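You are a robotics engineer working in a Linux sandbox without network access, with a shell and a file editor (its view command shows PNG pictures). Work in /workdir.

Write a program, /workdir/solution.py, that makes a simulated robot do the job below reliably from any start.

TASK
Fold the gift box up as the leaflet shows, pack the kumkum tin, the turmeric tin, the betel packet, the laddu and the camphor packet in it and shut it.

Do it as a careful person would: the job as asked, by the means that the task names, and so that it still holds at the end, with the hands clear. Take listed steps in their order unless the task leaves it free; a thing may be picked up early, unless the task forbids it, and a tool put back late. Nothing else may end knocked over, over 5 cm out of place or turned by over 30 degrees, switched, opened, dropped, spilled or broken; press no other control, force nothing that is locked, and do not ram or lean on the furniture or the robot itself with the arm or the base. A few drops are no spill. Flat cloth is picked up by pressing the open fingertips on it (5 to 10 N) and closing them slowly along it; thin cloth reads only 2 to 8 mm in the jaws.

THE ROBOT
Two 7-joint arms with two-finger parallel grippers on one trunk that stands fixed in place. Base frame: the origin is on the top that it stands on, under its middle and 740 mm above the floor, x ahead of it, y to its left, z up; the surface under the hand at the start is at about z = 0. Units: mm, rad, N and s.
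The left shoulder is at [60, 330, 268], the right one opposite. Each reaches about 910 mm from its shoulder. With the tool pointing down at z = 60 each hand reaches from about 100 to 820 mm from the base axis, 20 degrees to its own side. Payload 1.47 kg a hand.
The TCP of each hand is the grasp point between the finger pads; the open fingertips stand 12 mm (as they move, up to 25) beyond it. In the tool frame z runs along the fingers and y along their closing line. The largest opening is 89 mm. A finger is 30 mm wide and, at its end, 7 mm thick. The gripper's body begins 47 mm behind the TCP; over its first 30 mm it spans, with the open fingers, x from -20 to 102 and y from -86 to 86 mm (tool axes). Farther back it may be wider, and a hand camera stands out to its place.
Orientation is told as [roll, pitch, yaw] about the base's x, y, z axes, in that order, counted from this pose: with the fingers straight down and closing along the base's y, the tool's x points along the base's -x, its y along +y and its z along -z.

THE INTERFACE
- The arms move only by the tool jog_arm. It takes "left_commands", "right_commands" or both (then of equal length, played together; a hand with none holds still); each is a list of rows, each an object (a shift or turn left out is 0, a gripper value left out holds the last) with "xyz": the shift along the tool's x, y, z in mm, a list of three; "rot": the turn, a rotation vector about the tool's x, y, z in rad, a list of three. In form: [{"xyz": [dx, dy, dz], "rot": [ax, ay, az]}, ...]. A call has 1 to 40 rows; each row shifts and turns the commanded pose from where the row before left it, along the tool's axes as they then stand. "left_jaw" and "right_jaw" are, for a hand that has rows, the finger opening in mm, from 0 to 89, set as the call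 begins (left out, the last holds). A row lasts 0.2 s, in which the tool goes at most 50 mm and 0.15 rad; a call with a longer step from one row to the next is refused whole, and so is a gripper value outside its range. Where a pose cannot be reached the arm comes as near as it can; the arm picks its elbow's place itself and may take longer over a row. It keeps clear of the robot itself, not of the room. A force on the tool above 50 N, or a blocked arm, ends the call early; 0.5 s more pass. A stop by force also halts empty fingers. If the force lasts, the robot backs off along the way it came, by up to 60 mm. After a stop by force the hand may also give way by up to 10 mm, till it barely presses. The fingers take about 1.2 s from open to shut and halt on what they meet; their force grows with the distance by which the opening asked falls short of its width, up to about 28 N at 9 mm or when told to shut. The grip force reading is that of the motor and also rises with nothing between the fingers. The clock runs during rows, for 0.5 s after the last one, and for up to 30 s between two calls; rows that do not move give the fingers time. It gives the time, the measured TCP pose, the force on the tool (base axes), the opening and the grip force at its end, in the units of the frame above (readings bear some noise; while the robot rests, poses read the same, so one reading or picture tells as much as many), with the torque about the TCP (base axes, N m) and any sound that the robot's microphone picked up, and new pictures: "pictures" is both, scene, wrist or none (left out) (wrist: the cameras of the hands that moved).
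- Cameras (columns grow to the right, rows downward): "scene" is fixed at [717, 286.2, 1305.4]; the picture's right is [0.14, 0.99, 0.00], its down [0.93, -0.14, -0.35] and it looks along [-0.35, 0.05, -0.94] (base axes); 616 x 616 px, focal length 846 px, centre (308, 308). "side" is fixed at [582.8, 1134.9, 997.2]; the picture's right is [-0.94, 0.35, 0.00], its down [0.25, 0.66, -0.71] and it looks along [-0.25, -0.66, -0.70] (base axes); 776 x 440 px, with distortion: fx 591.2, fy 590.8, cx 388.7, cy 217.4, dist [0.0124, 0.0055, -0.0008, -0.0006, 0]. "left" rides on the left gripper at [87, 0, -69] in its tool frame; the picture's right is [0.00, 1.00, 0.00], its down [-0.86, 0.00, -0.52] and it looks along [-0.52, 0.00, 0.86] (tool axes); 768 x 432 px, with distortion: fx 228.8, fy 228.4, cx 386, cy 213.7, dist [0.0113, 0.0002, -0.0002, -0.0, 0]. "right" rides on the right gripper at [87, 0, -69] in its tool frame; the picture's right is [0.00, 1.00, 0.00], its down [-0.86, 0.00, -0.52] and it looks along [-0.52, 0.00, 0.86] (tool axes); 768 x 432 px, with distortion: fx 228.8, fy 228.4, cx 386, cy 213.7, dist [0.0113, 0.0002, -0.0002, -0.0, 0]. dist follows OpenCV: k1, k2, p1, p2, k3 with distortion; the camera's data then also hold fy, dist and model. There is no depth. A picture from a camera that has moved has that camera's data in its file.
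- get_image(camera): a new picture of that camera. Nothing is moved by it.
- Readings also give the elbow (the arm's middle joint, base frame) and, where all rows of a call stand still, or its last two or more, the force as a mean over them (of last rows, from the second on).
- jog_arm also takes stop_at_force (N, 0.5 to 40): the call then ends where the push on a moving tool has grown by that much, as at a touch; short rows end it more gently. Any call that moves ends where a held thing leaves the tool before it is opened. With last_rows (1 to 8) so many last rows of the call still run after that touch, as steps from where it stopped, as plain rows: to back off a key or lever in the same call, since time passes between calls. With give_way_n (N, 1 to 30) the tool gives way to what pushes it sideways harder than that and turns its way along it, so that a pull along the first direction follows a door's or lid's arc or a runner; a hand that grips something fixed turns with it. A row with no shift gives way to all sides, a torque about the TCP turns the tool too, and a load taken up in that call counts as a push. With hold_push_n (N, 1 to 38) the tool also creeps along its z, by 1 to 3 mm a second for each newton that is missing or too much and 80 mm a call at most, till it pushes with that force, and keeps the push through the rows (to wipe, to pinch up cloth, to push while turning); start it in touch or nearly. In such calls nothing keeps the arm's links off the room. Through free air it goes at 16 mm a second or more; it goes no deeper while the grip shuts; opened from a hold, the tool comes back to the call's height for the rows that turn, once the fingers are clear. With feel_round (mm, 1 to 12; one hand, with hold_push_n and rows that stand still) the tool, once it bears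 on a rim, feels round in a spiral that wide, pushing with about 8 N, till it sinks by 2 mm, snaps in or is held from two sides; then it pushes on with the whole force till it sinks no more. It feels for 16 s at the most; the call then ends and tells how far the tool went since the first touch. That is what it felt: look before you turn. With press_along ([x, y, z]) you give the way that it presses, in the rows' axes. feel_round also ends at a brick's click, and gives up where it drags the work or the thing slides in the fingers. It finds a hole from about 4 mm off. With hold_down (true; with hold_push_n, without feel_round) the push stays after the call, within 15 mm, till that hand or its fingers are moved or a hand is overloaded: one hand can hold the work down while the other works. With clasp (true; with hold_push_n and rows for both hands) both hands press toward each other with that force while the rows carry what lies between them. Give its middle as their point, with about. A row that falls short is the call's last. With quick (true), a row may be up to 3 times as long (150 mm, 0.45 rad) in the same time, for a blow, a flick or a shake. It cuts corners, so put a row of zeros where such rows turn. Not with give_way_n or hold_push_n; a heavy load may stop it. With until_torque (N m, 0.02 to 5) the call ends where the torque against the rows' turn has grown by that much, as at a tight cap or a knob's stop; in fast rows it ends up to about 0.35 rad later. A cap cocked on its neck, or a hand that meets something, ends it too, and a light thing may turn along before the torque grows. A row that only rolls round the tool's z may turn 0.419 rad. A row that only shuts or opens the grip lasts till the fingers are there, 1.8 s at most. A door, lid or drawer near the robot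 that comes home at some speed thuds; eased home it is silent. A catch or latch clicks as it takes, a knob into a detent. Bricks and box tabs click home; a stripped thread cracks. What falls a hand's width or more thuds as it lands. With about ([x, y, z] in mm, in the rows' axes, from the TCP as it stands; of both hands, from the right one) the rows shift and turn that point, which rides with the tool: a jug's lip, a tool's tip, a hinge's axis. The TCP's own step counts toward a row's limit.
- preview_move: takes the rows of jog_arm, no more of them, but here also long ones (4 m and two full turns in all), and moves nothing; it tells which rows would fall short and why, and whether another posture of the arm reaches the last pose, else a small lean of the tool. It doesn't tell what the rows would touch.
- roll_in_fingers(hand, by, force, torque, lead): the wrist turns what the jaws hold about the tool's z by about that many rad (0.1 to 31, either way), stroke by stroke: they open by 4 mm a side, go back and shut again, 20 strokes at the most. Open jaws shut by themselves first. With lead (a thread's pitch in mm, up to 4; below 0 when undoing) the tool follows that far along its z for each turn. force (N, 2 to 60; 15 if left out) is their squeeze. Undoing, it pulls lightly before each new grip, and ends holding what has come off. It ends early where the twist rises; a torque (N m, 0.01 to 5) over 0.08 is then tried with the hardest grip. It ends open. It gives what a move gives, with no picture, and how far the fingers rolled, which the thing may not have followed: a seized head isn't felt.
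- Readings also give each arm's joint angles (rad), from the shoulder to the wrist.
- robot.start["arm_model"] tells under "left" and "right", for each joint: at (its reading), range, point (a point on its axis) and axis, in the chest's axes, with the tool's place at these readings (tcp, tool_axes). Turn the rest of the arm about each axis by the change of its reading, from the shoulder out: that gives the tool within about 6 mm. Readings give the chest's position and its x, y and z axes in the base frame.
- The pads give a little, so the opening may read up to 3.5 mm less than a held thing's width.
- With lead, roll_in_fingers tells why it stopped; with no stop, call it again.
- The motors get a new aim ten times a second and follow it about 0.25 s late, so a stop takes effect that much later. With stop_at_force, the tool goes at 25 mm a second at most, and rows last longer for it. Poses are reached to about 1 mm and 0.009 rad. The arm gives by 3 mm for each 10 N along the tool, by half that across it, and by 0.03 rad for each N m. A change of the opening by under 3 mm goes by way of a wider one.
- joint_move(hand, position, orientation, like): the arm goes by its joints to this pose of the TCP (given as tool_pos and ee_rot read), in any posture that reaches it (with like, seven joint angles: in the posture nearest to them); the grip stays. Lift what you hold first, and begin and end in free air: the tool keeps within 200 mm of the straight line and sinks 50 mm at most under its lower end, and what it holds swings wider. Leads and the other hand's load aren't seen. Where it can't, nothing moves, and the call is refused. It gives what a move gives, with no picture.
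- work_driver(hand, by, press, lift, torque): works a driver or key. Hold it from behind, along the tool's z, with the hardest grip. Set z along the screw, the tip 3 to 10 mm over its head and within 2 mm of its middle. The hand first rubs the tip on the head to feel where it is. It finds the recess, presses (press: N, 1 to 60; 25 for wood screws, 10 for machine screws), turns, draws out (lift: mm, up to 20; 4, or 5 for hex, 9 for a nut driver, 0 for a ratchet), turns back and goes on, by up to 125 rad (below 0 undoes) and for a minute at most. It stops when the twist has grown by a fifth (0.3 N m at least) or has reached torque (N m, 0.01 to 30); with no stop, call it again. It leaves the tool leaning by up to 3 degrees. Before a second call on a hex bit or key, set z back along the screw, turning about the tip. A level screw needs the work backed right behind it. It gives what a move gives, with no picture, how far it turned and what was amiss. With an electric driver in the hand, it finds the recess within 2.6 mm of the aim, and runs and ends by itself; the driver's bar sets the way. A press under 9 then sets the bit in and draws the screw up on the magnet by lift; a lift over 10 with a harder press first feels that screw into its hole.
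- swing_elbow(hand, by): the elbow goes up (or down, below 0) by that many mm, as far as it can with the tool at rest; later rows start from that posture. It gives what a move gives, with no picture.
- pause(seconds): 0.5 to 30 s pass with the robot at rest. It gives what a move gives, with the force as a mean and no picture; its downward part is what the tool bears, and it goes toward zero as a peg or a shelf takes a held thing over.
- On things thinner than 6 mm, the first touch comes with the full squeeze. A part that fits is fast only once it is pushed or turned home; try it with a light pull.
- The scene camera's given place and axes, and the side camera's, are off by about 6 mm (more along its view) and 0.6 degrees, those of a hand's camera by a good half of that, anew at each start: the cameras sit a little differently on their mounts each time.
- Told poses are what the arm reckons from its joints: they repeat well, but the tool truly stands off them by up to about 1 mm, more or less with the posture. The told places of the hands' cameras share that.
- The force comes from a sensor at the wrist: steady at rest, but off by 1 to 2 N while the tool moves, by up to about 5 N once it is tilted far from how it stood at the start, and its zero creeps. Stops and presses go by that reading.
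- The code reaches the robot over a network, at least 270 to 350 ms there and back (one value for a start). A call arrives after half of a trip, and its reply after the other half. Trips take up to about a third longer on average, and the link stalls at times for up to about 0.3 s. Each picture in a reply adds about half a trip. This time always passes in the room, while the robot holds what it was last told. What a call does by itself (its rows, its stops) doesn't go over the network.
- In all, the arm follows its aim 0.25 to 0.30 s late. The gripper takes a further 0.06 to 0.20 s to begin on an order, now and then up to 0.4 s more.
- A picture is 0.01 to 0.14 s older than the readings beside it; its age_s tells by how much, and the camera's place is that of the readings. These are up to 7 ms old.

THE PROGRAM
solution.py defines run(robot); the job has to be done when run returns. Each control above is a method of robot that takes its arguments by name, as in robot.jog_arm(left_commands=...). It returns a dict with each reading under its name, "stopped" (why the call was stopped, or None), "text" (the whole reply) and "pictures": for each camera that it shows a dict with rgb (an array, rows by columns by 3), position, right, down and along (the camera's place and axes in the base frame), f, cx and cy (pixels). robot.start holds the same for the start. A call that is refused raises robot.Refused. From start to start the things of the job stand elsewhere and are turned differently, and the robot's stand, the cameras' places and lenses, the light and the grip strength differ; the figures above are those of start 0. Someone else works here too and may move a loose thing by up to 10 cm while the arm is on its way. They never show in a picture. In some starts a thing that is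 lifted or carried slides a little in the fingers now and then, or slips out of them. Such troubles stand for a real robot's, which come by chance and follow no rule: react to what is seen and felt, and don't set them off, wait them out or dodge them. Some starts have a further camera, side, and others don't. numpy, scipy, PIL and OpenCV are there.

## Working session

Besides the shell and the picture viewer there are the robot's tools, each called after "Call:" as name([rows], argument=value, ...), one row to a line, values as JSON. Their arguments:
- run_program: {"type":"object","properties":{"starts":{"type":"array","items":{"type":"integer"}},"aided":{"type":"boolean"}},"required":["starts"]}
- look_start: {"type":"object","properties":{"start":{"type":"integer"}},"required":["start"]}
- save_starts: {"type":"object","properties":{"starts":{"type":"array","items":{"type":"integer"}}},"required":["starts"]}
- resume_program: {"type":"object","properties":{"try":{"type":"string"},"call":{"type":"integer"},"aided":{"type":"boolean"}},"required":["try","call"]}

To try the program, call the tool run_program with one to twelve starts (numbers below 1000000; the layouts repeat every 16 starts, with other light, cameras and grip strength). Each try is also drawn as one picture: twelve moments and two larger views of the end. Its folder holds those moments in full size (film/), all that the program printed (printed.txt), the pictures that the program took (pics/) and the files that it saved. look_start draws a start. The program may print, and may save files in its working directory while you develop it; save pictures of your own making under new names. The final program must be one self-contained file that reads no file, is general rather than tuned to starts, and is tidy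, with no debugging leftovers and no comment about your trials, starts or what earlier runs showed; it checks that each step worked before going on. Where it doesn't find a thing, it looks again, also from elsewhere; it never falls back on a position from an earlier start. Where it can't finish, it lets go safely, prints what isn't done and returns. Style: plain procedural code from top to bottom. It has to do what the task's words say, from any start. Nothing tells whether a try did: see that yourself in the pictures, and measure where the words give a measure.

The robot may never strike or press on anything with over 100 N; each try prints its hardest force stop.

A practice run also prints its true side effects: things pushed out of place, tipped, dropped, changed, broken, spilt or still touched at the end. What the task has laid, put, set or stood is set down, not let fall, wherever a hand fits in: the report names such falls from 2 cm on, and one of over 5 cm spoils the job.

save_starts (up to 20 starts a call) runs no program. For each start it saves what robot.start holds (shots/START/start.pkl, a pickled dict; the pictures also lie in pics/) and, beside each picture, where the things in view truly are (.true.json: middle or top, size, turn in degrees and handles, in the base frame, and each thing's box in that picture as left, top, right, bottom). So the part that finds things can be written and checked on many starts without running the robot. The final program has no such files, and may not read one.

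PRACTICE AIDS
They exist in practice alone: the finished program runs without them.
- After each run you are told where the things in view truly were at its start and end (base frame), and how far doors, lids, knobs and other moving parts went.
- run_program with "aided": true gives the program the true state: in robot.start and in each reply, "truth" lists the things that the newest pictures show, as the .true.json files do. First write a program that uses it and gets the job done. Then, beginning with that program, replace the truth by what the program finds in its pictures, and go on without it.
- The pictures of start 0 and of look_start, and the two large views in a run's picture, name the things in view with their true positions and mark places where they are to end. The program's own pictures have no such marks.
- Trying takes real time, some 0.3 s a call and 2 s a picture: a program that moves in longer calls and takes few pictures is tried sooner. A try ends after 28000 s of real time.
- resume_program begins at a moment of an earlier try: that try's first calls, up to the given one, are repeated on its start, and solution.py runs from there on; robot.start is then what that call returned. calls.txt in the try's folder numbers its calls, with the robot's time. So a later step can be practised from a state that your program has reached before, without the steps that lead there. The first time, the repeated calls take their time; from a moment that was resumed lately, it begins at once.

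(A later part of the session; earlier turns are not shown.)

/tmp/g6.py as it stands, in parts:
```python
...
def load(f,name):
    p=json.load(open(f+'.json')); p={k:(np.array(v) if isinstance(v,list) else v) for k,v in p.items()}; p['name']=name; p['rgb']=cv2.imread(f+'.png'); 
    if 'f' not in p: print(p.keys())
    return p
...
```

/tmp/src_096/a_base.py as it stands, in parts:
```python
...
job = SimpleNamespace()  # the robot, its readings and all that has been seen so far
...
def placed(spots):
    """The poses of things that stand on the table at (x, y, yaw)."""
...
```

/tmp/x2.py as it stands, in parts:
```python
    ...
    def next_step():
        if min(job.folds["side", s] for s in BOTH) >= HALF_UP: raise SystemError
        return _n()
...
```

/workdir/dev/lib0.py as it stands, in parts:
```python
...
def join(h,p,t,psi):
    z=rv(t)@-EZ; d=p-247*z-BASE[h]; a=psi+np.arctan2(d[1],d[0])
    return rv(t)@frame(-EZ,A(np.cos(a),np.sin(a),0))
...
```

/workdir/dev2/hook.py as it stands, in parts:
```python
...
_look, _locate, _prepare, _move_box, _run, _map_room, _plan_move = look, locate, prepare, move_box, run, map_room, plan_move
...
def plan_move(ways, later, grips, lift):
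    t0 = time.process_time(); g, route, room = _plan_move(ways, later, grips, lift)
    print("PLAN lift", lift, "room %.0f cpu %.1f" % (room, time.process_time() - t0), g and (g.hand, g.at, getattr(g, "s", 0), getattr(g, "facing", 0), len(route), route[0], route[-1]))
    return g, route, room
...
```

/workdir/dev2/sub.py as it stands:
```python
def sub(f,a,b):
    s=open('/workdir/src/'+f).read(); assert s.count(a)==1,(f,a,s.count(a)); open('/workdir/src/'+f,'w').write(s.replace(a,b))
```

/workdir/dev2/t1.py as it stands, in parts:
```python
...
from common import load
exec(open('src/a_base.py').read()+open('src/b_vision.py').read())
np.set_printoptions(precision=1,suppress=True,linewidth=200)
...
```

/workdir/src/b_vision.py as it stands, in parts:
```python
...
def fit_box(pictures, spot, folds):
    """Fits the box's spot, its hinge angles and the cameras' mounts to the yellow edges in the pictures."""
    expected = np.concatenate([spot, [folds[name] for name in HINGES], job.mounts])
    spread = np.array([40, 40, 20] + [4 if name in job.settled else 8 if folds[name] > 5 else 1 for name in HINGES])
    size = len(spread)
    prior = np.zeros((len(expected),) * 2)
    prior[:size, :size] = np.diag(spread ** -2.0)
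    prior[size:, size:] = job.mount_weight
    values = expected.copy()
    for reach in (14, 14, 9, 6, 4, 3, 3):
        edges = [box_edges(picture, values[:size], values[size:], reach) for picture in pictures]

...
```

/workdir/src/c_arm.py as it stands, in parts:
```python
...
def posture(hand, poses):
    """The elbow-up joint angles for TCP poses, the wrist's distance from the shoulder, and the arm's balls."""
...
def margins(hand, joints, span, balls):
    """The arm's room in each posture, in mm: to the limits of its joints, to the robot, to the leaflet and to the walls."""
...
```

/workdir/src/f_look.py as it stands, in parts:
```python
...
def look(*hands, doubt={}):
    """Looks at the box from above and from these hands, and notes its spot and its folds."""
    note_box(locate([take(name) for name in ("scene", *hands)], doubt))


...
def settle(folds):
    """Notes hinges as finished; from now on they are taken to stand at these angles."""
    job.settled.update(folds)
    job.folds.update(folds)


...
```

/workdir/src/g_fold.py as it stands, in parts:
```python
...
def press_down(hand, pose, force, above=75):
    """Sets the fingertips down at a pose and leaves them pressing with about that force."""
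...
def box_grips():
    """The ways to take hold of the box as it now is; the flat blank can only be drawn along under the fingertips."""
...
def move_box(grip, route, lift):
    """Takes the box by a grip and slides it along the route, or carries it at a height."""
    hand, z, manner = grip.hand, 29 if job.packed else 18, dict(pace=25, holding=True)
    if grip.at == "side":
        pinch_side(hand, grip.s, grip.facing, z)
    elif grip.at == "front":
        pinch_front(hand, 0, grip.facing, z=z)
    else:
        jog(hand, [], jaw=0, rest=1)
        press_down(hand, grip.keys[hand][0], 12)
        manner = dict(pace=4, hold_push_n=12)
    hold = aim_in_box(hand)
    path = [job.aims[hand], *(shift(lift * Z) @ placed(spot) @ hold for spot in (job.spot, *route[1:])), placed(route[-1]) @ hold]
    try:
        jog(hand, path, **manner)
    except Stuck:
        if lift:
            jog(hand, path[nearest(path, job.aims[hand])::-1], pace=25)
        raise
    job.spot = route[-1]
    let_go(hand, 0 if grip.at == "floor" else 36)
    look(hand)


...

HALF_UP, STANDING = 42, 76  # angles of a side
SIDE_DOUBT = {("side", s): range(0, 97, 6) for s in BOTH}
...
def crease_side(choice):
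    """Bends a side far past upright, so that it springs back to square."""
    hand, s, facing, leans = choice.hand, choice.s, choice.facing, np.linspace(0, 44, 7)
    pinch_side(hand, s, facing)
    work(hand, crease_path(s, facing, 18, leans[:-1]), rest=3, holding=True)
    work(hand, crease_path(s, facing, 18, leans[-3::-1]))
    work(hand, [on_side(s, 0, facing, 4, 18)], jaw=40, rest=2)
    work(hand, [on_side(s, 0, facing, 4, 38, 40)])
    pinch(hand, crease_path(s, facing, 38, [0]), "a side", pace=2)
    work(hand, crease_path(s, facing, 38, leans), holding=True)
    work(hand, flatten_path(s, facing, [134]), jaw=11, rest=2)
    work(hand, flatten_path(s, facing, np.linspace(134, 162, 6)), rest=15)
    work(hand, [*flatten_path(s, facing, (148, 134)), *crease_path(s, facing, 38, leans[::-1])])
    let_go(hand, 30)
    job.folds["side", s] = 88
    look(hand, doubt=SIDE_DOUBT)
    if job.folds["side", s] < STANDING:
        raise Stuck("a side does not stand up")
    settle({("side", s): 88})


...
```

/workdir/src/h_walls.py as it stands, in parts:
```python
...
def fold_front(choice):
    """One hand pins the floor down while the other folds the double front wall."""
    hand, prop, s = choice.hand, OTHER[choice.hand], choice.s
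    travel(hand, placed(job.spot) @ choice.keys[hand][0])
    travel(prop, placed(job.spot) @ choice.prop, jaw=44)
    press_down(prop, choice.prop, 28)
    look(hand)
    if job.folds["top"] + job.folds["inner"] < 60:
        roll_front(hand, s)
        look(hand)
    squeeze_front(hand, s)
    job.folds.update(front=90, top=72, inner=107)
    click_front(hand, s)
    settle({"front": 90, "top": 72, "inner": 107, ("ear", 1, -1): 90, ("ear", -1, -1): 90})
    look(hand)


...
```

```bash
cd /workdir; sed -n 1,22p runs/099_start2/calls.txt | cut -c1-220; ls runs/099_start2/film | head -3; ls runs/099_start2/pics | head -14; grep -n "PLAN" runs/099_start2/printed.txt | head -2; cat > /tmp/c1.py <<'E'
import pickle,glob
exec(''.join(open(f).read() for f in sorted(glob.glob('/workdir/src/*.py'))))
np.set_printoptions(precision=0,suppress=True,linewidth=200)
vars(job).update(pickle.load(open(sorted(glob.glob('/workdir/runs/099_start2/state_?.pkl'))[0],'rb')))
ways,later=next_step()[1:3]
g,route,room=plan_move(ways,later,box_grips(),0); print(g.hand,g.keys[g.hand][0],route)
for sp in route[:5]:
    j,s,b=posture(g.hand,placed(sp)@g.keys[g.hand][0]); print(margins(g.hand,j,s,b),j,s,b[:4].ravel())
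E
python3 /tmp/c1.py
```

```text
1 9.3 s joint_move
2 9.7 s get_image
3 12.7 s joint_move
4 13.0 s get_image
5 17.8 s joint_move
6 18.2 s get_image
7 21.3 s joint_move
8 21.6 s get_image
9 22.6 s get_image
10 23.1 s get_image
11 25.9 s jog_arm
12 27.4 s jog_arm
13 29.5 s jog_arm
14 31.1 s jog_arm
15 34.9 s jog_arm
16 36.2 s jog_arm
17 37.3 s jog_arm
18 38.6 s jog_arm
19 40.1 s jog_arm
20 40.4 s get_image
21 40.9 s get_image
22 41.4 s get_image
00_0s.png
01_174s.png
02_401s.png
000_left.json
000_left.png
000_right.json
000_right.png
000_scene.json
000_scene.png
000_side.json
000_side.png
003_right.json
003_right.png
005_right.json
005_right.png
008_right.json
008_right.png
4:PLAN lift 0 room 19 cpu 0.4 ('right', 'floor', 0, 0, 8, array([148. , -72.2, 277.2]), array([148. ,  32.8, 277.2]))
23:PLAN lift 0 room 28 cpu 0.4 ('left', 'floor', 0, 0, 7, array([149. , -44.6, 276.7]), array([149. ,  45.4, 276.7]))
right [[ 0.  1. -0.  0.]
 [ 1.  0. -0.  0.]
 [ 0.  0. -1. 27.]
 [ 0.  0.  0.  1.]] [[148. -72. 277.]
 [148. -57. 277.]
 [148. -42. 277.]
 [148. -27. 277.]
 [148. -12. 277.]]
[ 51.  52. 215. 397.] [ 71. -10.  -0. 169.  -0.  21.  64.] 196.47095994227698 [ 148.  -72.   19.  153. -114.   82.  143.  -31.   82.  229.  -62.   99.]
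[ 66.  47. 215. 412.] [ 72.  -7.  -0. 166.  -0.  21.  65.] 210.70042551363784 [148. -57.  19. 153. -99.  82. 143. -16.  82. 229. -47.  99.]
[ 80.  42. 214. 414.] [ 73.  -5.  -0. 163.  -0.  22.  66.] 225.00494683472203 [148. -42.  19. 153. -84.  82. 143.  -1.  82. 229. -32.  99.]
[ 94.  38. 214. 414.] [ 74.  -3.  -0. 161.  -0.  22.  67.] 239.37427530610225 [148. -27.  19. 153. -69.  82. 143.  14.  82. 229. -17.  99.]
[ 97.  36. 214. 414.] [ 75.  -0.  -0. 158.  -0.  22.  67.] 253.7999130267523 [148. -12.  19. 153. -54.  82. 143.  29.  82. 229.  -2.  99.]
```

View /workdir/runs/099_start2/pics/020_scene.png

```text
The path /workdir/runs/099_start2/pics/020_scene.png does not exist. Please provide a valid path.
```

```bash
cd /workdir; grep -h "^  1[1-5] " runs/099_start2/printed.txt | cut -c1-200; for f in runs/09[579]_start*/printed.txt runs/103*/printed.txt; do grep -H "prepare/move_box tip" $f | awk '{ if ($0 ~ /w 0\./) print }' | grep -v " 1[01][0-9]\.*[0-9]* *\] F" | cut -c6-170; done
```

```text
  11 26s r prepare/move_box tip [ -1.3  -0.  109.1] F [-0.2  0.   0.1] w 0.0 g 22.5 
  12 27s r move_box/press_down tip [ 0.2 -0.2  8.1] F [-0.6  0.1  0. ] w 0.0 g 22.5 
  13 30s r press_down/touch_down tip [0.1 0.3 2.9] F [-0.5  0.1  0.8] w 0.0 g 21.9 stopped in row 7 (right hand): the force on the tool changed
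  14 31s r move_box/press_down tip [0.  0.3 2.6] F [ 5.  -2.8 15.5] w 0.0 g 22.3 
  15 35s r prepare/move_box tip [-39.8   5.3   3.1] F [ 0.2 -0.   1.3] w 0.0 g 22.3 stopped in row 16 (right hand): the force on the tool passed
095_start5/printed.txt:  25 52s l prepare/move_box tip [  87.  -103.6    2.6] F [ 0.6  4.5 11.7] w 0.0 g 22.0 
095_start7/printed.txt:  16 33s r prepare/move_box tip [-5.4 16.6  3.1] F [0.4 0.1 1. ] w 0.0 g 22.3 stopped in row 5 (right hand): the force on the tool passed 
095_start7/printed.txt:  85 147s r prepare/move_box tip [-1.6  1.1  2.8] F [0.6 0.3 0.9] w 0.0 g 22.0 stopped in row 4 (right hand): the force on the tool passed 
095_start7/printed.txt:  100 168s r prepare/move_box tip [-4.2  3.2  2.9] F [0.  0.  0.7] w 0.0 g 21.6 stopped in row 4 (right hand): the force on the tool passed 
095_start7/printed.txt:  124 204s l prepare/move_box tip [-13.8  14.2   2.6] F [ 0.8 -2.7  8.9] w 0.0 g 22.0 
097_start0/printed.txt:  13 23s r prepare/move_box tip [-57.   40.8   2.8] F [-1.9 -3.9 10.6] w 0.0 g 21.7 
097_start0/printed.txt:  76 141s r prepare/move_box tip [-78.   33.9   2.9] F [ 5.  -0.9 11.4] w 0.0 g 22.8 
097_start2/printed.txt:  15 38s r prepare/move_box tip [-104.7   13.7    2.9] F [ 4.3 -1.5 10.7] w 0.0 g 22.3 
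097_start2/printed.txt:  27 56s r prepare/move_box tip [-44.    5.    2.8] F [ 2.9 -0.4  9.5] w 0.0 g 21.8 
097_start8/printed.txt:  37 71s r prepare/move_box tip [-105.1   39.5    2.9] F [ 5.5 -0.3 12.4] w 0.0 g 21.7 
097_start8/printed.txt:  51 95s r prepare/move_box tip [-9.2  6.2  3. ] F [ 3.2 -3.4 10.3] w 0.0 g 21.9 
099_start0/printed.txt:  13 24s r prepare/move_box tip [-57.3  40.8   2.8] F [-2.  -4.1 10.8] w 0.0 g 21.7 
099_start0/printed.txt:  79 146s r prepare/move_box tip [-79.1  34.6   2.8] F [ 4.5 -1.7 10.4] w 0.0 g 22.1 
099_start2/printed.txt:  15 35s r prepare/move_box tip [-39.8   5.3   3.1] F [ 0.2 -0.   1.3] w 0.0 g 22.3 stopped in row 16 (right hand): the force on the tool pass
099_start2/printed.txt:  41 83s l prepare/move_box tip [-81.6  10.1   2.6] F [ 4.9 -1.5 11.6] w 0.0 g 21.8 
099_start2/printed.txt:  53 100s l prepare/move_box tip [-22.4   3.4   2.6] F [ 4.8 -1.4 11.8] w 0.0 g 22.2 
```

```bash
cd /workdir; python3 - <<'E'
exec(open('dev2/sub.py').read())
sub('g_fold.py','''        press_down(hand, grip.keys[hand][0], 12)
        manner = dict(pace=4, hold_push_n=12)
''','''        press_down(hand, grip.keys[hand][0], 15)
        manner = dict(pace=6)
''')
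sub('g_fold.py','''    job.folds["side", s] = 88
    look(hand, doubt=SIDE_DOUBT)''','''    job.folds.update({("side", s): 82, ("ear", s, 1): -7, ("ear", s, -1): -7})
    look(hand, doubt=SIDE_DOUBT)''')
sub('g_fold.py','settle({("side", s): 88})','settle({("side", s): 83})')
sub('g_fold.py','HALF_UP, STANDING = 42, 76','HALF_UP, STANDING = 42, 73')
sub('b_vision.py','8 if folds[name] > 5 else 1','8 if abs(folds[name]) > 5 else 1')
sub('h_walls.py','''    settle({"front": 90, "top": 72, "inner": 107, ("ear", 1, -1): 90, ("ear", -1, -1): 90})
''','''    settle({"front": 90, "top": 78, "inner": 101, ("side", 1): 90, ("side", -1): 90, ("ear", 1, -1): 90, ("ear", -1, -1): 90})
''')
E
cat > /tmp/x2.py <<'E'
def main(robot):
    global lift_side
    def lift_side(c): raise SystemError
    try: _run(robot)
    except SystemError: pass
E
dev2/build.sh dev /tmp/x2.py; grep -h "^LOOK" runs/099_start{0,2,11,13,15}/printed.txt | grep "e+-=[78]" | grep -v "fr=" | sed 's/.*cpu [0-9.]* //' | awk 'NR%6==0' | head -14
```

```text
2022 solution.py
s+=88/85 e++=-1/-6 e+-=85/82 s-=90/84 e-+=-0/-7 e--=85/84
s+=87 e++=85/85 e+-=85/82 s-=89/85 e-+=85/86 e--=85/84
s+=88/86 e++=85/85 e+-=85/84 s-=88 e-+=85/85 e--=84/84
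s+=87/85 e++=-1/-7 e+-=85/83 s-=88/85 e-+=85/86 e--=85
s+=88 e+-=85/83 s-=88/84 e-+=0/-12 e--=1/-11
s+=85 e+-=84/83 s-=90/86 e-+=85/86 e--=85/82
s+=87/87 e++=85/85 e+-=85/83 s-=91 e-+=85/86 e--=86/82
s+=89/85 e++=85/86 e+-=85/84 s-=87/84 e-+=-0/-7 e--=85/82
```

Call:
run_program(starts=[7,2,0], aided=true)

```text
start 7: the program ran to its end; ended at 45 s after 26 calls; force stops 1, the hardest at 50 N; side effects: none; picture: runs/104_start7/film.png
truly, at the start (base frame, mm): gift box middle [129.0, -62.0, 2.0], turned -93.0 degrees; kumkum tin middle [343.0, 364.0, 19.0], turned 168.0 degrees; gift box inside top [131.0, -62.0, 3.0], turned -93.0 degrees; turmeric tin middle [260.0, 359.0, 19.0], turned 172.0 degrees; betel packet middle [340.0, 208.0, 19.0], turned 180.0 degrees; laddu middle [300.0, 285.0, 24.0], turned 176.0 degrees; camphor packet middle [253.0, 207.0, 19.0], turned -176.0 degrees; gift box leaflet middle [544.0, -70.0, 133.0], turned -90.0 degrees; gift box lid flap middle [383.0, -77.0, 2.0], turned to 0.0 degrees (shut 90.0, open 0.0); gift box left lid wing middle [313.0, 43.0, 2.0], turned to 0.0 degrees (shut 90.0, open 0.0); gift box lid middle [303.0, -72.0, 2.0], turned to -0.0 degrees (shut 90.0, open 0.0); gift box left back ear middle [226.0, 60.0, 2.0], turned to 0.0 degrees (shut 90.0, open 0.0); purple felt board middle [300.0, 285.0, 5.0], turned 178.0 degrees; gift box back wall middle [219.0, -67.0, 2.0], turned to -0.0 degrees (shut 90.0, open 0.0); gift box right lid wing middle [299.0, -188.0, 2.0], turned to 0.0 degrees (shut 90.0, open 0.0); gift box left side middle [137.0, 65.0, 2.0], turned to 0.0 degrees (shut 90.0, open 0.0)
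truly, at the end (base frame, mm): gift box middle [141.0, -53.0, 2.0], turned -94.0 degrees; kumkum tin middle [343.0, 364.0, 19.0], turned 168.0 degrees; gift box inside top [143.0, -53.0, 3.0], turned -94.0 degrees; turmeric tin middle [260.0, 359.0, 19.0], turned 172.0 degrees; betel packet middle [340.0, 208.0, 19.0], turned 180.0 degrees; laddu middle [300.0, 285.0, 24.0], turned 176.0 degrees; camphor packet middle [253.0, 207.0, 19.0], turned -176.0 degrees; gift box left side middle [149.0, 74.0, 2.0], turned to 0.1 degrees (shut 90.0, open 0.0); gift box left back ear middle [238.0, 68.0, 2.0], turned to 0.2 degrees (shut 90.0, open 0.0); gift box left front ear middle [60.0, 80.0, 2.0], turned to -0.0 degrees (shut 90.0, open 0.0); gift box back wall middle [231.0, -59.0, 2.0], turned to 0.0 degrees (shut 90.0, open 0.0); gift box front wall middle [52.0, -47.0, 2.0], turned to 0.0 degrees (shut 90.0, open 0.0); gift box left lid wing middle [325.0, 51.0, 2.0], turned to 0.0 degrees (shut 90.0, open 0.0); gift box wall top middle [23.0, -45.0, 2.0], turned to 0.0 degrees (shut 90.0, open 0.0); gift box inner wall middle [-6.0, -44.0, 2.0], turned to -0.0 degrees (shut 90.0, open 0.0); gift box lid middle [315.0, -64.0, 2.0], turned to -0.0 degrees (shut 90.0, open 0.0)
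truly, parts that move: gift box lid flap turns from 90 (shut) to 0 (open) degrees: 0 at the start, 0 to 0 on the way, 0 at the end; gift box left lid wing turns from 90 (shut) to 0 (open) degrees: 0 at the start, 0 to 0 on the way, 0 at the end; gift box lid turns from 90 (shut) to 0 (open) degrees: -0 at the start, -0 to -0 on the way, -0 at the end; gift box left back ear turns from 90 (shut) to 0 (open) degrees: 0 at the start, 0 to 0.2 on the way, 0.2 at the end; gift box back wall turns from 90 (shut) to 0 (open) degrees: -0 at the start, -0 to -0 on the way, 0 at the end; gift box right lid wing turns from 90 (shut) to 0 (open) degrees: 0 at the start, 0 to 0 on the way, 0 at the end; gift box left side turns from 90 (shut) to 0 (open) degrees: 0 at the start, 0 to 0.1 on the way, 0.1 at the end; gift box front wall turns from 90 (shut) to 0 (open) degrees: -0 at the start, -0 to -0 on the way, 0 at the end
 266.6] err [ 3.5  4.4 -0.4] share 0.95 hits 180 cpu 2.7 
ROOM [551.9 -70.9 272. ] [300.9 286.   -2. ] [133.2 -65.8 266.6] [756.8 655.2 408.2  11.2] [ 816.8  695.2  608.2 1940. ]
STATE 0 0s
PLAN lift 0 room 20 cpu 0.4 ('right', 'floor', 0, 0, 2, array([133.2, -65.8, 266.6]), array([148.2, -50.8, 266.6]))
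  1 7s l travel/swing tip [-572.3  178.7  317.8] F [ 0.1  0.1 -0.3] w 88.9 g 0.1 
  2 12s r travel/swing tip [  0.3  -0.  121.7] F [ 0.1  0.1 -0.1] w 88.9 g 0.1 
  4 15s r try_camera/swing tip [  0.   -0.2 121.5] F [-0.1 -0.1 -0.2] w 88.9 g 0.0 
  6 20s r try_camera/swing tip [  0.    0.2 121.4] F [ 0.4 -0.1 -0.6] w 88.9 g 0.1 
  8 23s r try_camera/swing tip [ -0.1   0.3 122.2] F [ 0.1  0.1 -0.3] w 88.9 g 0.0 
LOOK 9 ['r', 'r', 'r', 's'] [131.1 -60.9 266.5] err [-1.2  2.  -0.5] share 0.92 hits 323 cpu 0.5 
LOOK 11 ['s', 'r'] [131.2 -60.8 266.5] err [-1.3  2.1 -0.5] share 0.94 hits 168 cpu 0.3 
  12 27s r prepare/move_box tip [  4.8   2.7 109.7] F [ 0.2 -0.1 -0.4] w 0.0 g 20.5 
  13 28s r move_box/press_down tip [ 0.2 -0.4  7.9] F [ 0.5  0.  -0.3] w 0.0 g 20.6 
  14 30s r press_down/touch_down tip [-0.  -0.3  2.9] F [0.3 0.  0.5] w 0.0 g 21.6 stopped in row 6 (right hand): the force on the tool changed
  15 32s r move_box/press_down tip [-0.1 -0.4  2.5] F [ 7.2 -1.4 18.1] w 0.0 g 21.8 
  16 34s r prepare/move_box tip [-11.2  15.    3.1] F [ 0.7 -0.1  0.8] w 0.0 g 21.6 stopped in row 7 (right hand): the force on the tool passed 
  17 36s l do_steps/free_hands tip [-567.8  180.9  317.6] F [-0.1 -0.1 -0.2] w 88.9 g 0.0 
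  18 36s l do_steps/free_hands tip [-567.8  180.9  317.6] F [-0.1 -0.2 -0.1] w 88.9 g 0.0 
  19 38s r do_steps/free_hands tip [-11.5  15.    3.1] F [0. 0. 0.] w 0.0 g 22.2 
  20 39s r do_steps/free_hands tip [-11.2  14.7 109.4] F [-0.3  0.1 -0.4] w 0.0 g 20.9 
Trying again, as the right hand stopped short: stopped in row 7 (right hand): the force on the tool passed its limit at 50 N (the readings are from after the stop); the commanded pose is now the measured one.
LOOK 23 ['s', 'l', 'r'] [142.9 -52.6 266.2] err [-0.6  1.9  0.2] share 0.96 hits 252 cpu 1.3 
STATE 23 39s
  24 44s r travel/swing tip [-127.5   -0.   109.4] F [ 0.7 -0.1 -0.3] w 0.0 g 21.1 
LOOK 26 ['s', 'r'] [142.8 -52.7 266.3] err [-0.4  1.8  0.3] share 0.94 hits 154 cpu 0.4 
WAY 26 lift_side room 16 {'hand': 'right', 'dislike': 0, 's': -1, 'y': 0, 'facing': 1}
END gifts [-430.  172.   19.] [-419.   90.   19.] [-274.  180.   19.] [-348.  135.   24.] [-267.   94.   19.]
END 26 44s

start 2: the program ran to its end; ended at 87 s after 49 calls; force stops 1, the hardest at 50 N; side effects: none; picture: runs/104_start2/film.png
truly, at the start (base frame, mm): gift box middle [147.0, -74.0, 2.0], turned -82.0 degrees; kumkum tin middle [243.0, 262.0, 19.0], turned 7.0 degrees; gift box inside top [149.0, -74.0, 3.0], turned -82.0 degrees; turmeric tin middle [319.0, 294.0, 19.0], turned 11.0 degrees; betel packet middle [195.0, 411.0, 19.0], turned 19.0 degrees; laddu middle [258.0, 351.0, 24.0], turned 15.0 degrees; camphor packet middle [277.0, 440.0, 19.0], turned 23.0 degrees; gift box leaflet middle [545.0, 6.0, 133.0], turned -89.0 degrees; gift box lid flap middle [399.0, -40.0, 2.0], turned to 0.0 degrees (shut 90.0, open 0.0); gift box left lid wing middle [308.0, 64.0, 2.0], turned to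 0.0 degrees (shut 90.0, open 0.0); gift box lid middle [320.0, -51.0, 2.0], turned to -0.0 degrees (shut 90.0, open 0.0); gift box left back ear middle [219.0, 64.0, 2.0], turned to 0.0 degrees (shut 90.0, open 0.0); gift box back wall middle [236.0, -62.0, 2.0], turned to -0.0 degrees (shut 90.0, open 0.0); gift box right lid wing middle [338.0, -165.0, 2.0], turned to 0.0 degrees (shut 90.0, open 0.0); gift box left side middle [131.0, 52.0, 2.0], turned to 0.0 degrees (shut 90.0, open 0.0); gift box right back ear middle [253.0, -188.0, 2.0], turned to 0.0 degrees (shut 90.0, open 0.0)
truly, at the end (base frame, mm): gift box middle [149.0, -30.0, 2.0], turned -84.0 degrees; kumkum tin middle [243.0, 262.0, 19.0], turned 7.0 degrees; gift box inside top [151.0, -30.0, 3.0], turned -84.0 degrees; turmeric tin middle [319.0, 294.0, 19.0], turned 11.0 degrees; betel packet middle [195.0, 411.0, 19.0], turned 19.0 degrees; laddu middle [258.0, 351.0, 24.0], turned 15.0 degrees; camphor packet middle [277.0, 440.0, 19.0], turned 23.0 degrees; gift box right side middle [163.0, -157.0, 2.0], turned to 0.1 degrees (shut 90.0, open 0.0); gift box right back ear middle [251.0, -147.0, 2.0], turned to 0.2 degrees (shut 90.0, open 0.0); gift box right front ear middle [73.0, -166.0, 2.0], turned to 0.0 degrees (shut 90.0, open 0.0); gift box back wall middle [238.0, -20.0, 2.0], turned to 0.0 degrees (shut 90.0, open 0.0); gift box right lid wing middle [338.0, -126.0, 2.0], turned to 0.0 degrees (shut 90.0, open 0.0); gift box front wall middle [60.0, -40.0, 2.0], turned to -0.0 degrees (shut 90.0, open 0.0); gift box wall top middle [31.0, -43.0, 2.0], turned to -0.0 degrees (shut 90.0, open 0.0); gift box lid middle [322.0, -11.0, 2.0], turned to 0.0 degrees (shut 90.0,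 open 0.0); gift box inner wall middle [3.0, -46.0, 2.0], turned to -0.0 degrees (shut 90.0, open 0.0)
truly, parts that move: gift box lid flap turns from 90 (shut) to 0 (open) degrees: 0 at the start, 0 to 0 on the way, 0 at the end; gift box left lid wing turns from 90 (shut) to 0 (open) degrees: 0 at the start, 0 to 0 on the way, -0 at the end; gift box lid turns from 90 (shut) to 0 (open) degrees: -0 at the start, -0 to -0 on the way, 0 at the end; gift box left back ear turns from 90 (shut) to 0 (open) degrees: 0 at the start, 0 to 0.2 on the way, 0.2 at the end; gift box back wall turns from 90 (shut) to 0 (open) degrees: -0 at the start, -0 to -0 on the way, 0 at the end; gift box right lid wing turns from 90 (shut) to 0 (open) degrees: 0 at the start, 0 to 0 on the way, 0 at the end; gift box left side turns from 90 (shut) to 0 (open) degrees: 0 at the start, 0 to 0.2 on the way, 0.2 at the end; gift box right back ear turns from 90 (shut) to 0 (open) degrees: 0 at the start, 0 to 0.2 on the way, 0.2 at the end
0.3  0.1  0.2] w 0.0 g 22.4 
Trying again, as the right hand stopped short: stopped in row 5 (right hand): the force on the tool passed its limit at 50 N (the readings are from after the stop); the commanded pose is now the measured one.
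LOOK 22 ['s', 'l', 'r'] [148.7 -70.9 277.4] err [-0.   0.7 -0.6] share 0.95 hits 201 cpu 1.1 
STATE 22 38s
PLAN lift 0 room 18 cpu 0.4 ('left', 'floor', 0, 0, 5, array([148.7, -70.9, 277.4]), array([148.7, -10.9, 277.4]))
  23 43s r travel/swing tip [213.  126.5 306. ] F [-0.4 -0.1  0.1] w 0.0 g 22.4 
  24 45s l travel/swing tip [-641.9  244.5  259.9] F [-0.1  0.1  0.2] w 88.8 g 0.1 
  25 47s l travel/swing tip [-397.9  293.   213.9] F [0.  0.2 0.3] w 88.8 g 0.1 
  26 49s l travel/swing tip [-154.1  233.1  168.4] F [-0.  -0.1  0.1] w 88.8 g 0.0 
  27 52s l travel/swing tip [ -0.4   0.6 122.2] F [0. 0. 0.] w 88.8 g 0.0 
  29 55s l try_camera/swing tip [ -0.4   0.3 121.8] F [-0.1  0.   0.2] w 88.8 g 0.0 
  31 60s l try_camera/swing tip [ -0.5   0.8 122. ] F [-0.  -0.3  0. ] w 88.8 g 0.0 
  33 63s l try_camera/swing tip [ -0.5   1.  121.7] F [ 0.1 -0.1  0.2] w 88.8 g 0.0 
LOOK 34 ['l', 'l', 'l', 's'] [148.4 -70.8 277.4] err [-0.1  0.4 -0.6] share 0.96 hits 303 cpu 0.4 
LOOK 36 ['s', 'l'] [148.4 -70.8 277.3] err [-0.2  0.4 -0.7] share 0.94 hits 165 cpu 0.3 
  37 68s l prepare/move_box tip [  0.    0.3 109.3] F [0.  0.  0.1] w 0.0 g 20.8 
  38 70s l move_box/press_down tip [ 0.2 -0.6  8. ] F [-0.2 -0.2 -0.1] w 0.0 g 21.0 
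  39 72s l press_down/touch_down tip [ 0.3 -0.5  3.2] F [-0.2 -0.4  0.5] w 0.0 g 21.8 stopped in row 6 (left hand): the force on the tool changed 
  40 74s l move_box/press_down tip [ 0.9 -0.3  2.9] F [-5.  -0.5 13.8] w 0.0 g 21.7 
  41 78s l prepare/move_box tip [-53.7   7.4   2.8] F [ 3.6 -1.2 10. ] w 0.0 g 22.8 
  42 79s l move_box/let_go tip [ 5.7 -0.6  2.8] F [ 3.7 -1.1 10.1] w 0.0 g 22.7 
  43 80s l let_go/rise tip [ -1.3  -0.2 109. ] F [-0.1  0.1  0.2] w 0.0 g 21.5 
LOOK 45 ['s', 'l'] [149.8 -29.7 276. ] err [-0.2  0.8 -0. ] share 0.94 hits 166 cpu 0.3 
  46 84s r travel/swing tip [316.  128.1 305.6] F [-0.7 -0.2  0.2] w 0.0 g 22.6 
  47 86s l travel/swing tip [127.4  24.9 109.3] F [-0.2 -0.4  0.3] w 0.0 g 21.3 
LOOK 49 ['s', 'l'] [149.9 -29.3 275.9] err [-0.6  1.  -0.1] share 0.94 hits 163 cpu 0.3 
WAY 49 lift_side room 19 {'hand': 'left', 'dislike': 5, 's': 1, 'y': 25, 'facing': 1}
END gifts [-281.  124.   19.] [-304.  203.   19.] [-434.   92.   19.] [-368.  148.   24.] [-454.  176.   19.]
END 49 86s

start 0: the program ran to its end; ended at 32 s after 20 calls; force stops 0; side effects: none; picture: runs/104_start0/film.png
truly, at the start (base frame, mm): gift box middle [175.0, 240.0, 2.0], turned -132.0 degrees; kumkum tin middle [404.0, 382.0, 19.0], turned -67.0 degrees; gift box inside top [177.0, 239.0, 3.0], turned -132.0 degrees; turmeric tin middle [456.0, 318.0, 19.0], turned -63.0 degrees; betel packet middle [533.0, 470.0, 19.0], turned -55.0 degrees; laddu middle [493.0, 392.0, 24.0], turned -59.0 degrees; camphor packet middle [584.0, 399.0, 19.0], turned -51.0 degrees; gift box leaflet middle [451.0, -33.0, 133.0], turned -132.0 degrees; gift box lid flap middle [365.0, 71.0, 2.0], turned to 0.0 degrees (shut 90.0, open 0.0); gift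 box lid middle [305.0, 124.0, 2.0], turned to -0.0 degrees (shut 90.0, open 0.0); gift box left lid wing middle [385.0, 209.0, 2.0], turned to 0.0 degrees (shut 90.0, open 0.0); gift box right lid wing middle [230.0, 36.0, 2.0], turned to 0.0 degrees (shut 90.0, open 0.0); gift box back wall middle [242.0, 180.0, 2.0], turned to -0.0 degrees (shut 90.0, open 0.0); purple felt board middle [493.0, 392.0, 5.0], turned -57.0 degrees; gift box left back ear middle [327.0, 275.0, 2.0], turned to 0.0 degrees (shut 90.0, open 0.0); gift box left side middle [260.0, 335.0, 2.0], turned to 0.0 degrees (shut 90.0, open 0.0)
truly, at the end (base frame, mm): gift box middle [177.0, 232.0, 2.0], turned -132.0 degrees; kumkum tin middle [404.0, 382.0, 19.0], turned -67.0 degrees; gift box inside top [179.0, 231.0, 3.0], turned -132.0 degrees; turmeric tin middle [456.0, 318.0, 19.0], turned -63.0 degrees; betel packet middle [533.0, 470.0, 19.0], turned -55.0 degrees; laddu middle [493.0, 392.0, 24.0], turned -59.0 degrees; camphor packet middle [584.0, 399.0, 19.0], turned -51.0 degrees; gift box left side middle [263.0, 326.0, 2.0], turned to 0.1 degrees (shut 90.0, open 0.0); gift box left back ear middle [329.0, 266.0, 2.0], turned to 0.1 degrees (shut 90.0, open 0.0); gift box left front ear middle [196.0, 386.0, 2.0], turned to -0.0 degrees (shut 90.0, open 0.0); gift box back wall middle [244.0, 171.0, 2.0], turned to 0.0 degrees (shut 90.0, open 0.0); gift box left lid wing middle [386.0, 198.0, 2.0], turned to 0.0 degrees (shut 90.0, open 0.0); gift box front wall middle [111.0, 292.0, 2.0], turned to 0.0 degrees (shut 90.0, open 0.0); gift box wall top middle [90.0, 312.0, 2.0], turned to 0.0 degrees (shut 90.0, open 0.0); gift box lid middle [306.0, 115.0, 2.0], turned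 to -0.0 degrees (shut 90.0, open 0.0); gift box inner wall middle [69.0, 331.0, 2.0], turned to 0.0 degrees (shut 90.0, open 0.0)
truly, parts that move: gift box lid flap turns from 90 (shut) to 0 (open) degrees: 0 at the start, 0 to 0 on the way, 0 at the end; gift box lid turns from 90 (shut) to 0 (open) degrees: -0 at the start, -0 to -0 on the way, -0 at the end; gift box left lid wing turns from 90 (shut) to 0 (open) degrees: 0 at the start, 0 to 0 on the way, 0 at the end; gift box right lid wing turns from 90 (shut) to 0 (open) degrees: 0 at the start, 0 to 0 on the way, 0 at the end; gift box back wall turns from 90 (shut) to 0 (open) degrees: -0 at the start, -0 to 0.1 on the way, 0 at the end; gift box left back ear turns from 90 (shut) to 0 (open) degrees: 0 at the start, 0 to 0.1 on the way, 0.1 at the end; gift box left side turns from 90 (shut) to 0 (open) degrees: 0 at the start, 0 to 0.1 on the way, 0.1 at the end; gift box front wall turns from 90 (shut) to 0 (open) degrees: -0 at the start, -0 to -0 on the way, 0 at the end
LOOK 0 ['s', 'l', 'r'] [176.7 237.8 228. ] err [0.5 2.7 0. ] share 0.95 hits 192 cpu 1.9 
ROOM [455.9 -33.6 228. ] [499.  388.2 123. ] [176.7 237.8 228. ] [401.4 452.9 758.6 220.9] [ 461.4  492.9  958.6 2190.9]
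STATE 0 0s
PLAN lift 0 room 13 cpu 0.2 ('right', 'floor', 0, 0, 2, array([176.7, 237.8, 228. ]), array([176.7, 222.8, 228. ]))
  1 6s l travel/swing tip [-304.5  -46.7  318. ] F [ 0.2 -0.4  0. ] w 88.8 g 0.1 
  2 8s r travel/swing tip [-60.1  34.6 121.9] F [0.  0.1 0.1] w 88.8 g 0.1 
  4 10s r try_camera/swing tip [-60.1  34.8 121.6] F [ 0.1 -0.1  0.1] w 88.8 g 0.1 
LOOK 5 ['r', 's'] [173.4 236.3 228.4] err [3.8 1.3 0.4] share 0.95 hits 182 cpu 0.4 
LOOK 7 ['s', 'r'] [173.5 235.9 228.4] err [4.1 1.7 0.4] share 0.95 hits 185 cpu 0.2 
  8 14s r prepare/move_box tip [-63.3  36.1 109.3] F [0.1 0.1 0.1] w 0.0 g 18.3 
  9 17s r move_box/press_down tip [-60.4  34.2   8.7] F [-0.1  0.2  0. ] w 0.0 g 18.3 
  10 19s r press_down/touch_down tip [-60.8  34.9   3. ] F [0.4 0.2 0.6] w 0.0 g 21.3 stopped in row 8 (right hand): the force on the tool changed
  11 21s r move_box/press_down tip [-61.6  34.4   2.9] F [2.  0.7 9. ] w 0.0 g 22.3 
  12 22s r move_box/press_down tip [-62.   34.    2.8] F [ 3.5  2.2 12.4] w 0.0 g 22.2 
  13 24s r prepare/move_box tip [-56.6  41.3   3. ] F [-2.2 -2.9  9.9] w 0.0 g 22.5 
  14 25s r move_box/let_go tip [-64.4  30.    3. ] F [-2.  -2.7  9.9] w 0.0 g 22.2 
  15 27s r let_go/rise tip [-59.5  35.1 108.7] F [-0.2  0.5 -0.3] w 0.0 g 17.8 
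LOOK 17 ['s', 'r'] [175.7 227.4 227.9] err [ 4.3  2.1 -0.1] share 0.95 hits 178 cpu 0.4 
  18 31s r travel/swing tip [-126.9   25.5  109.2] F [0.1 0.2 0.1] w 0.0 g 17.7 
LOOK 20 ['s', 'r'] [175.5 227.  227.9] err [ 4.7  2.2 -0.1] share 0.94 hits 170 cpu 0.3 
WAY 20 lift_side room 11 {'hand': 'right', 'dislike': 5, 's': -1, 'y': 25, 'facing': -1}
END gifts [-263.   68.   19.] [-251.  150.   19.] [-415.  105.   19.] [-330.  128.   24.] [-396.  191.   19.]
END 20 31s
```

```bash
cd /workdir; wc -l src/*.py; cat dev2/build.sh; ls runs | tail -12
```

```text
  158 src/a_base.py
  323 src/b_vision.py
  117 src/c_arm.py
  201 src/d_move.py
  149 src/e_plan.py
  124 src/f_look.py
  266 src/g_fold.py
  267 src/h_walls.py
  160 src/i_pack.py
   79 src/j_shut.py
   85 src/z_run.py
 1929 total
#!/bin/bash
# build.sh            -> final; build.sh dev [extra.py [state.pkl]] -> with hook
cd /workdir; cat src/*.py > solution.py
if [ "$1" = dev ]; then cat dev2/hook.py >> solution.py; fi
if [ -n "$3" ]; then python3 -c "import sys;print('STATE =',repr(open(sys.argv[1],'rb').read()))" $3 >> solution.py; fi
if [ -n "$2" ]; then cat $2 >> solution.py; fi
python3 -m py_compile solution.py && wc -l solution.py
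099_start15
099_start2
099_start4
100_start15
101_start15
102_start15
103_start15
103_start3
103_start4
104_start0
104_start2
104_start7
```

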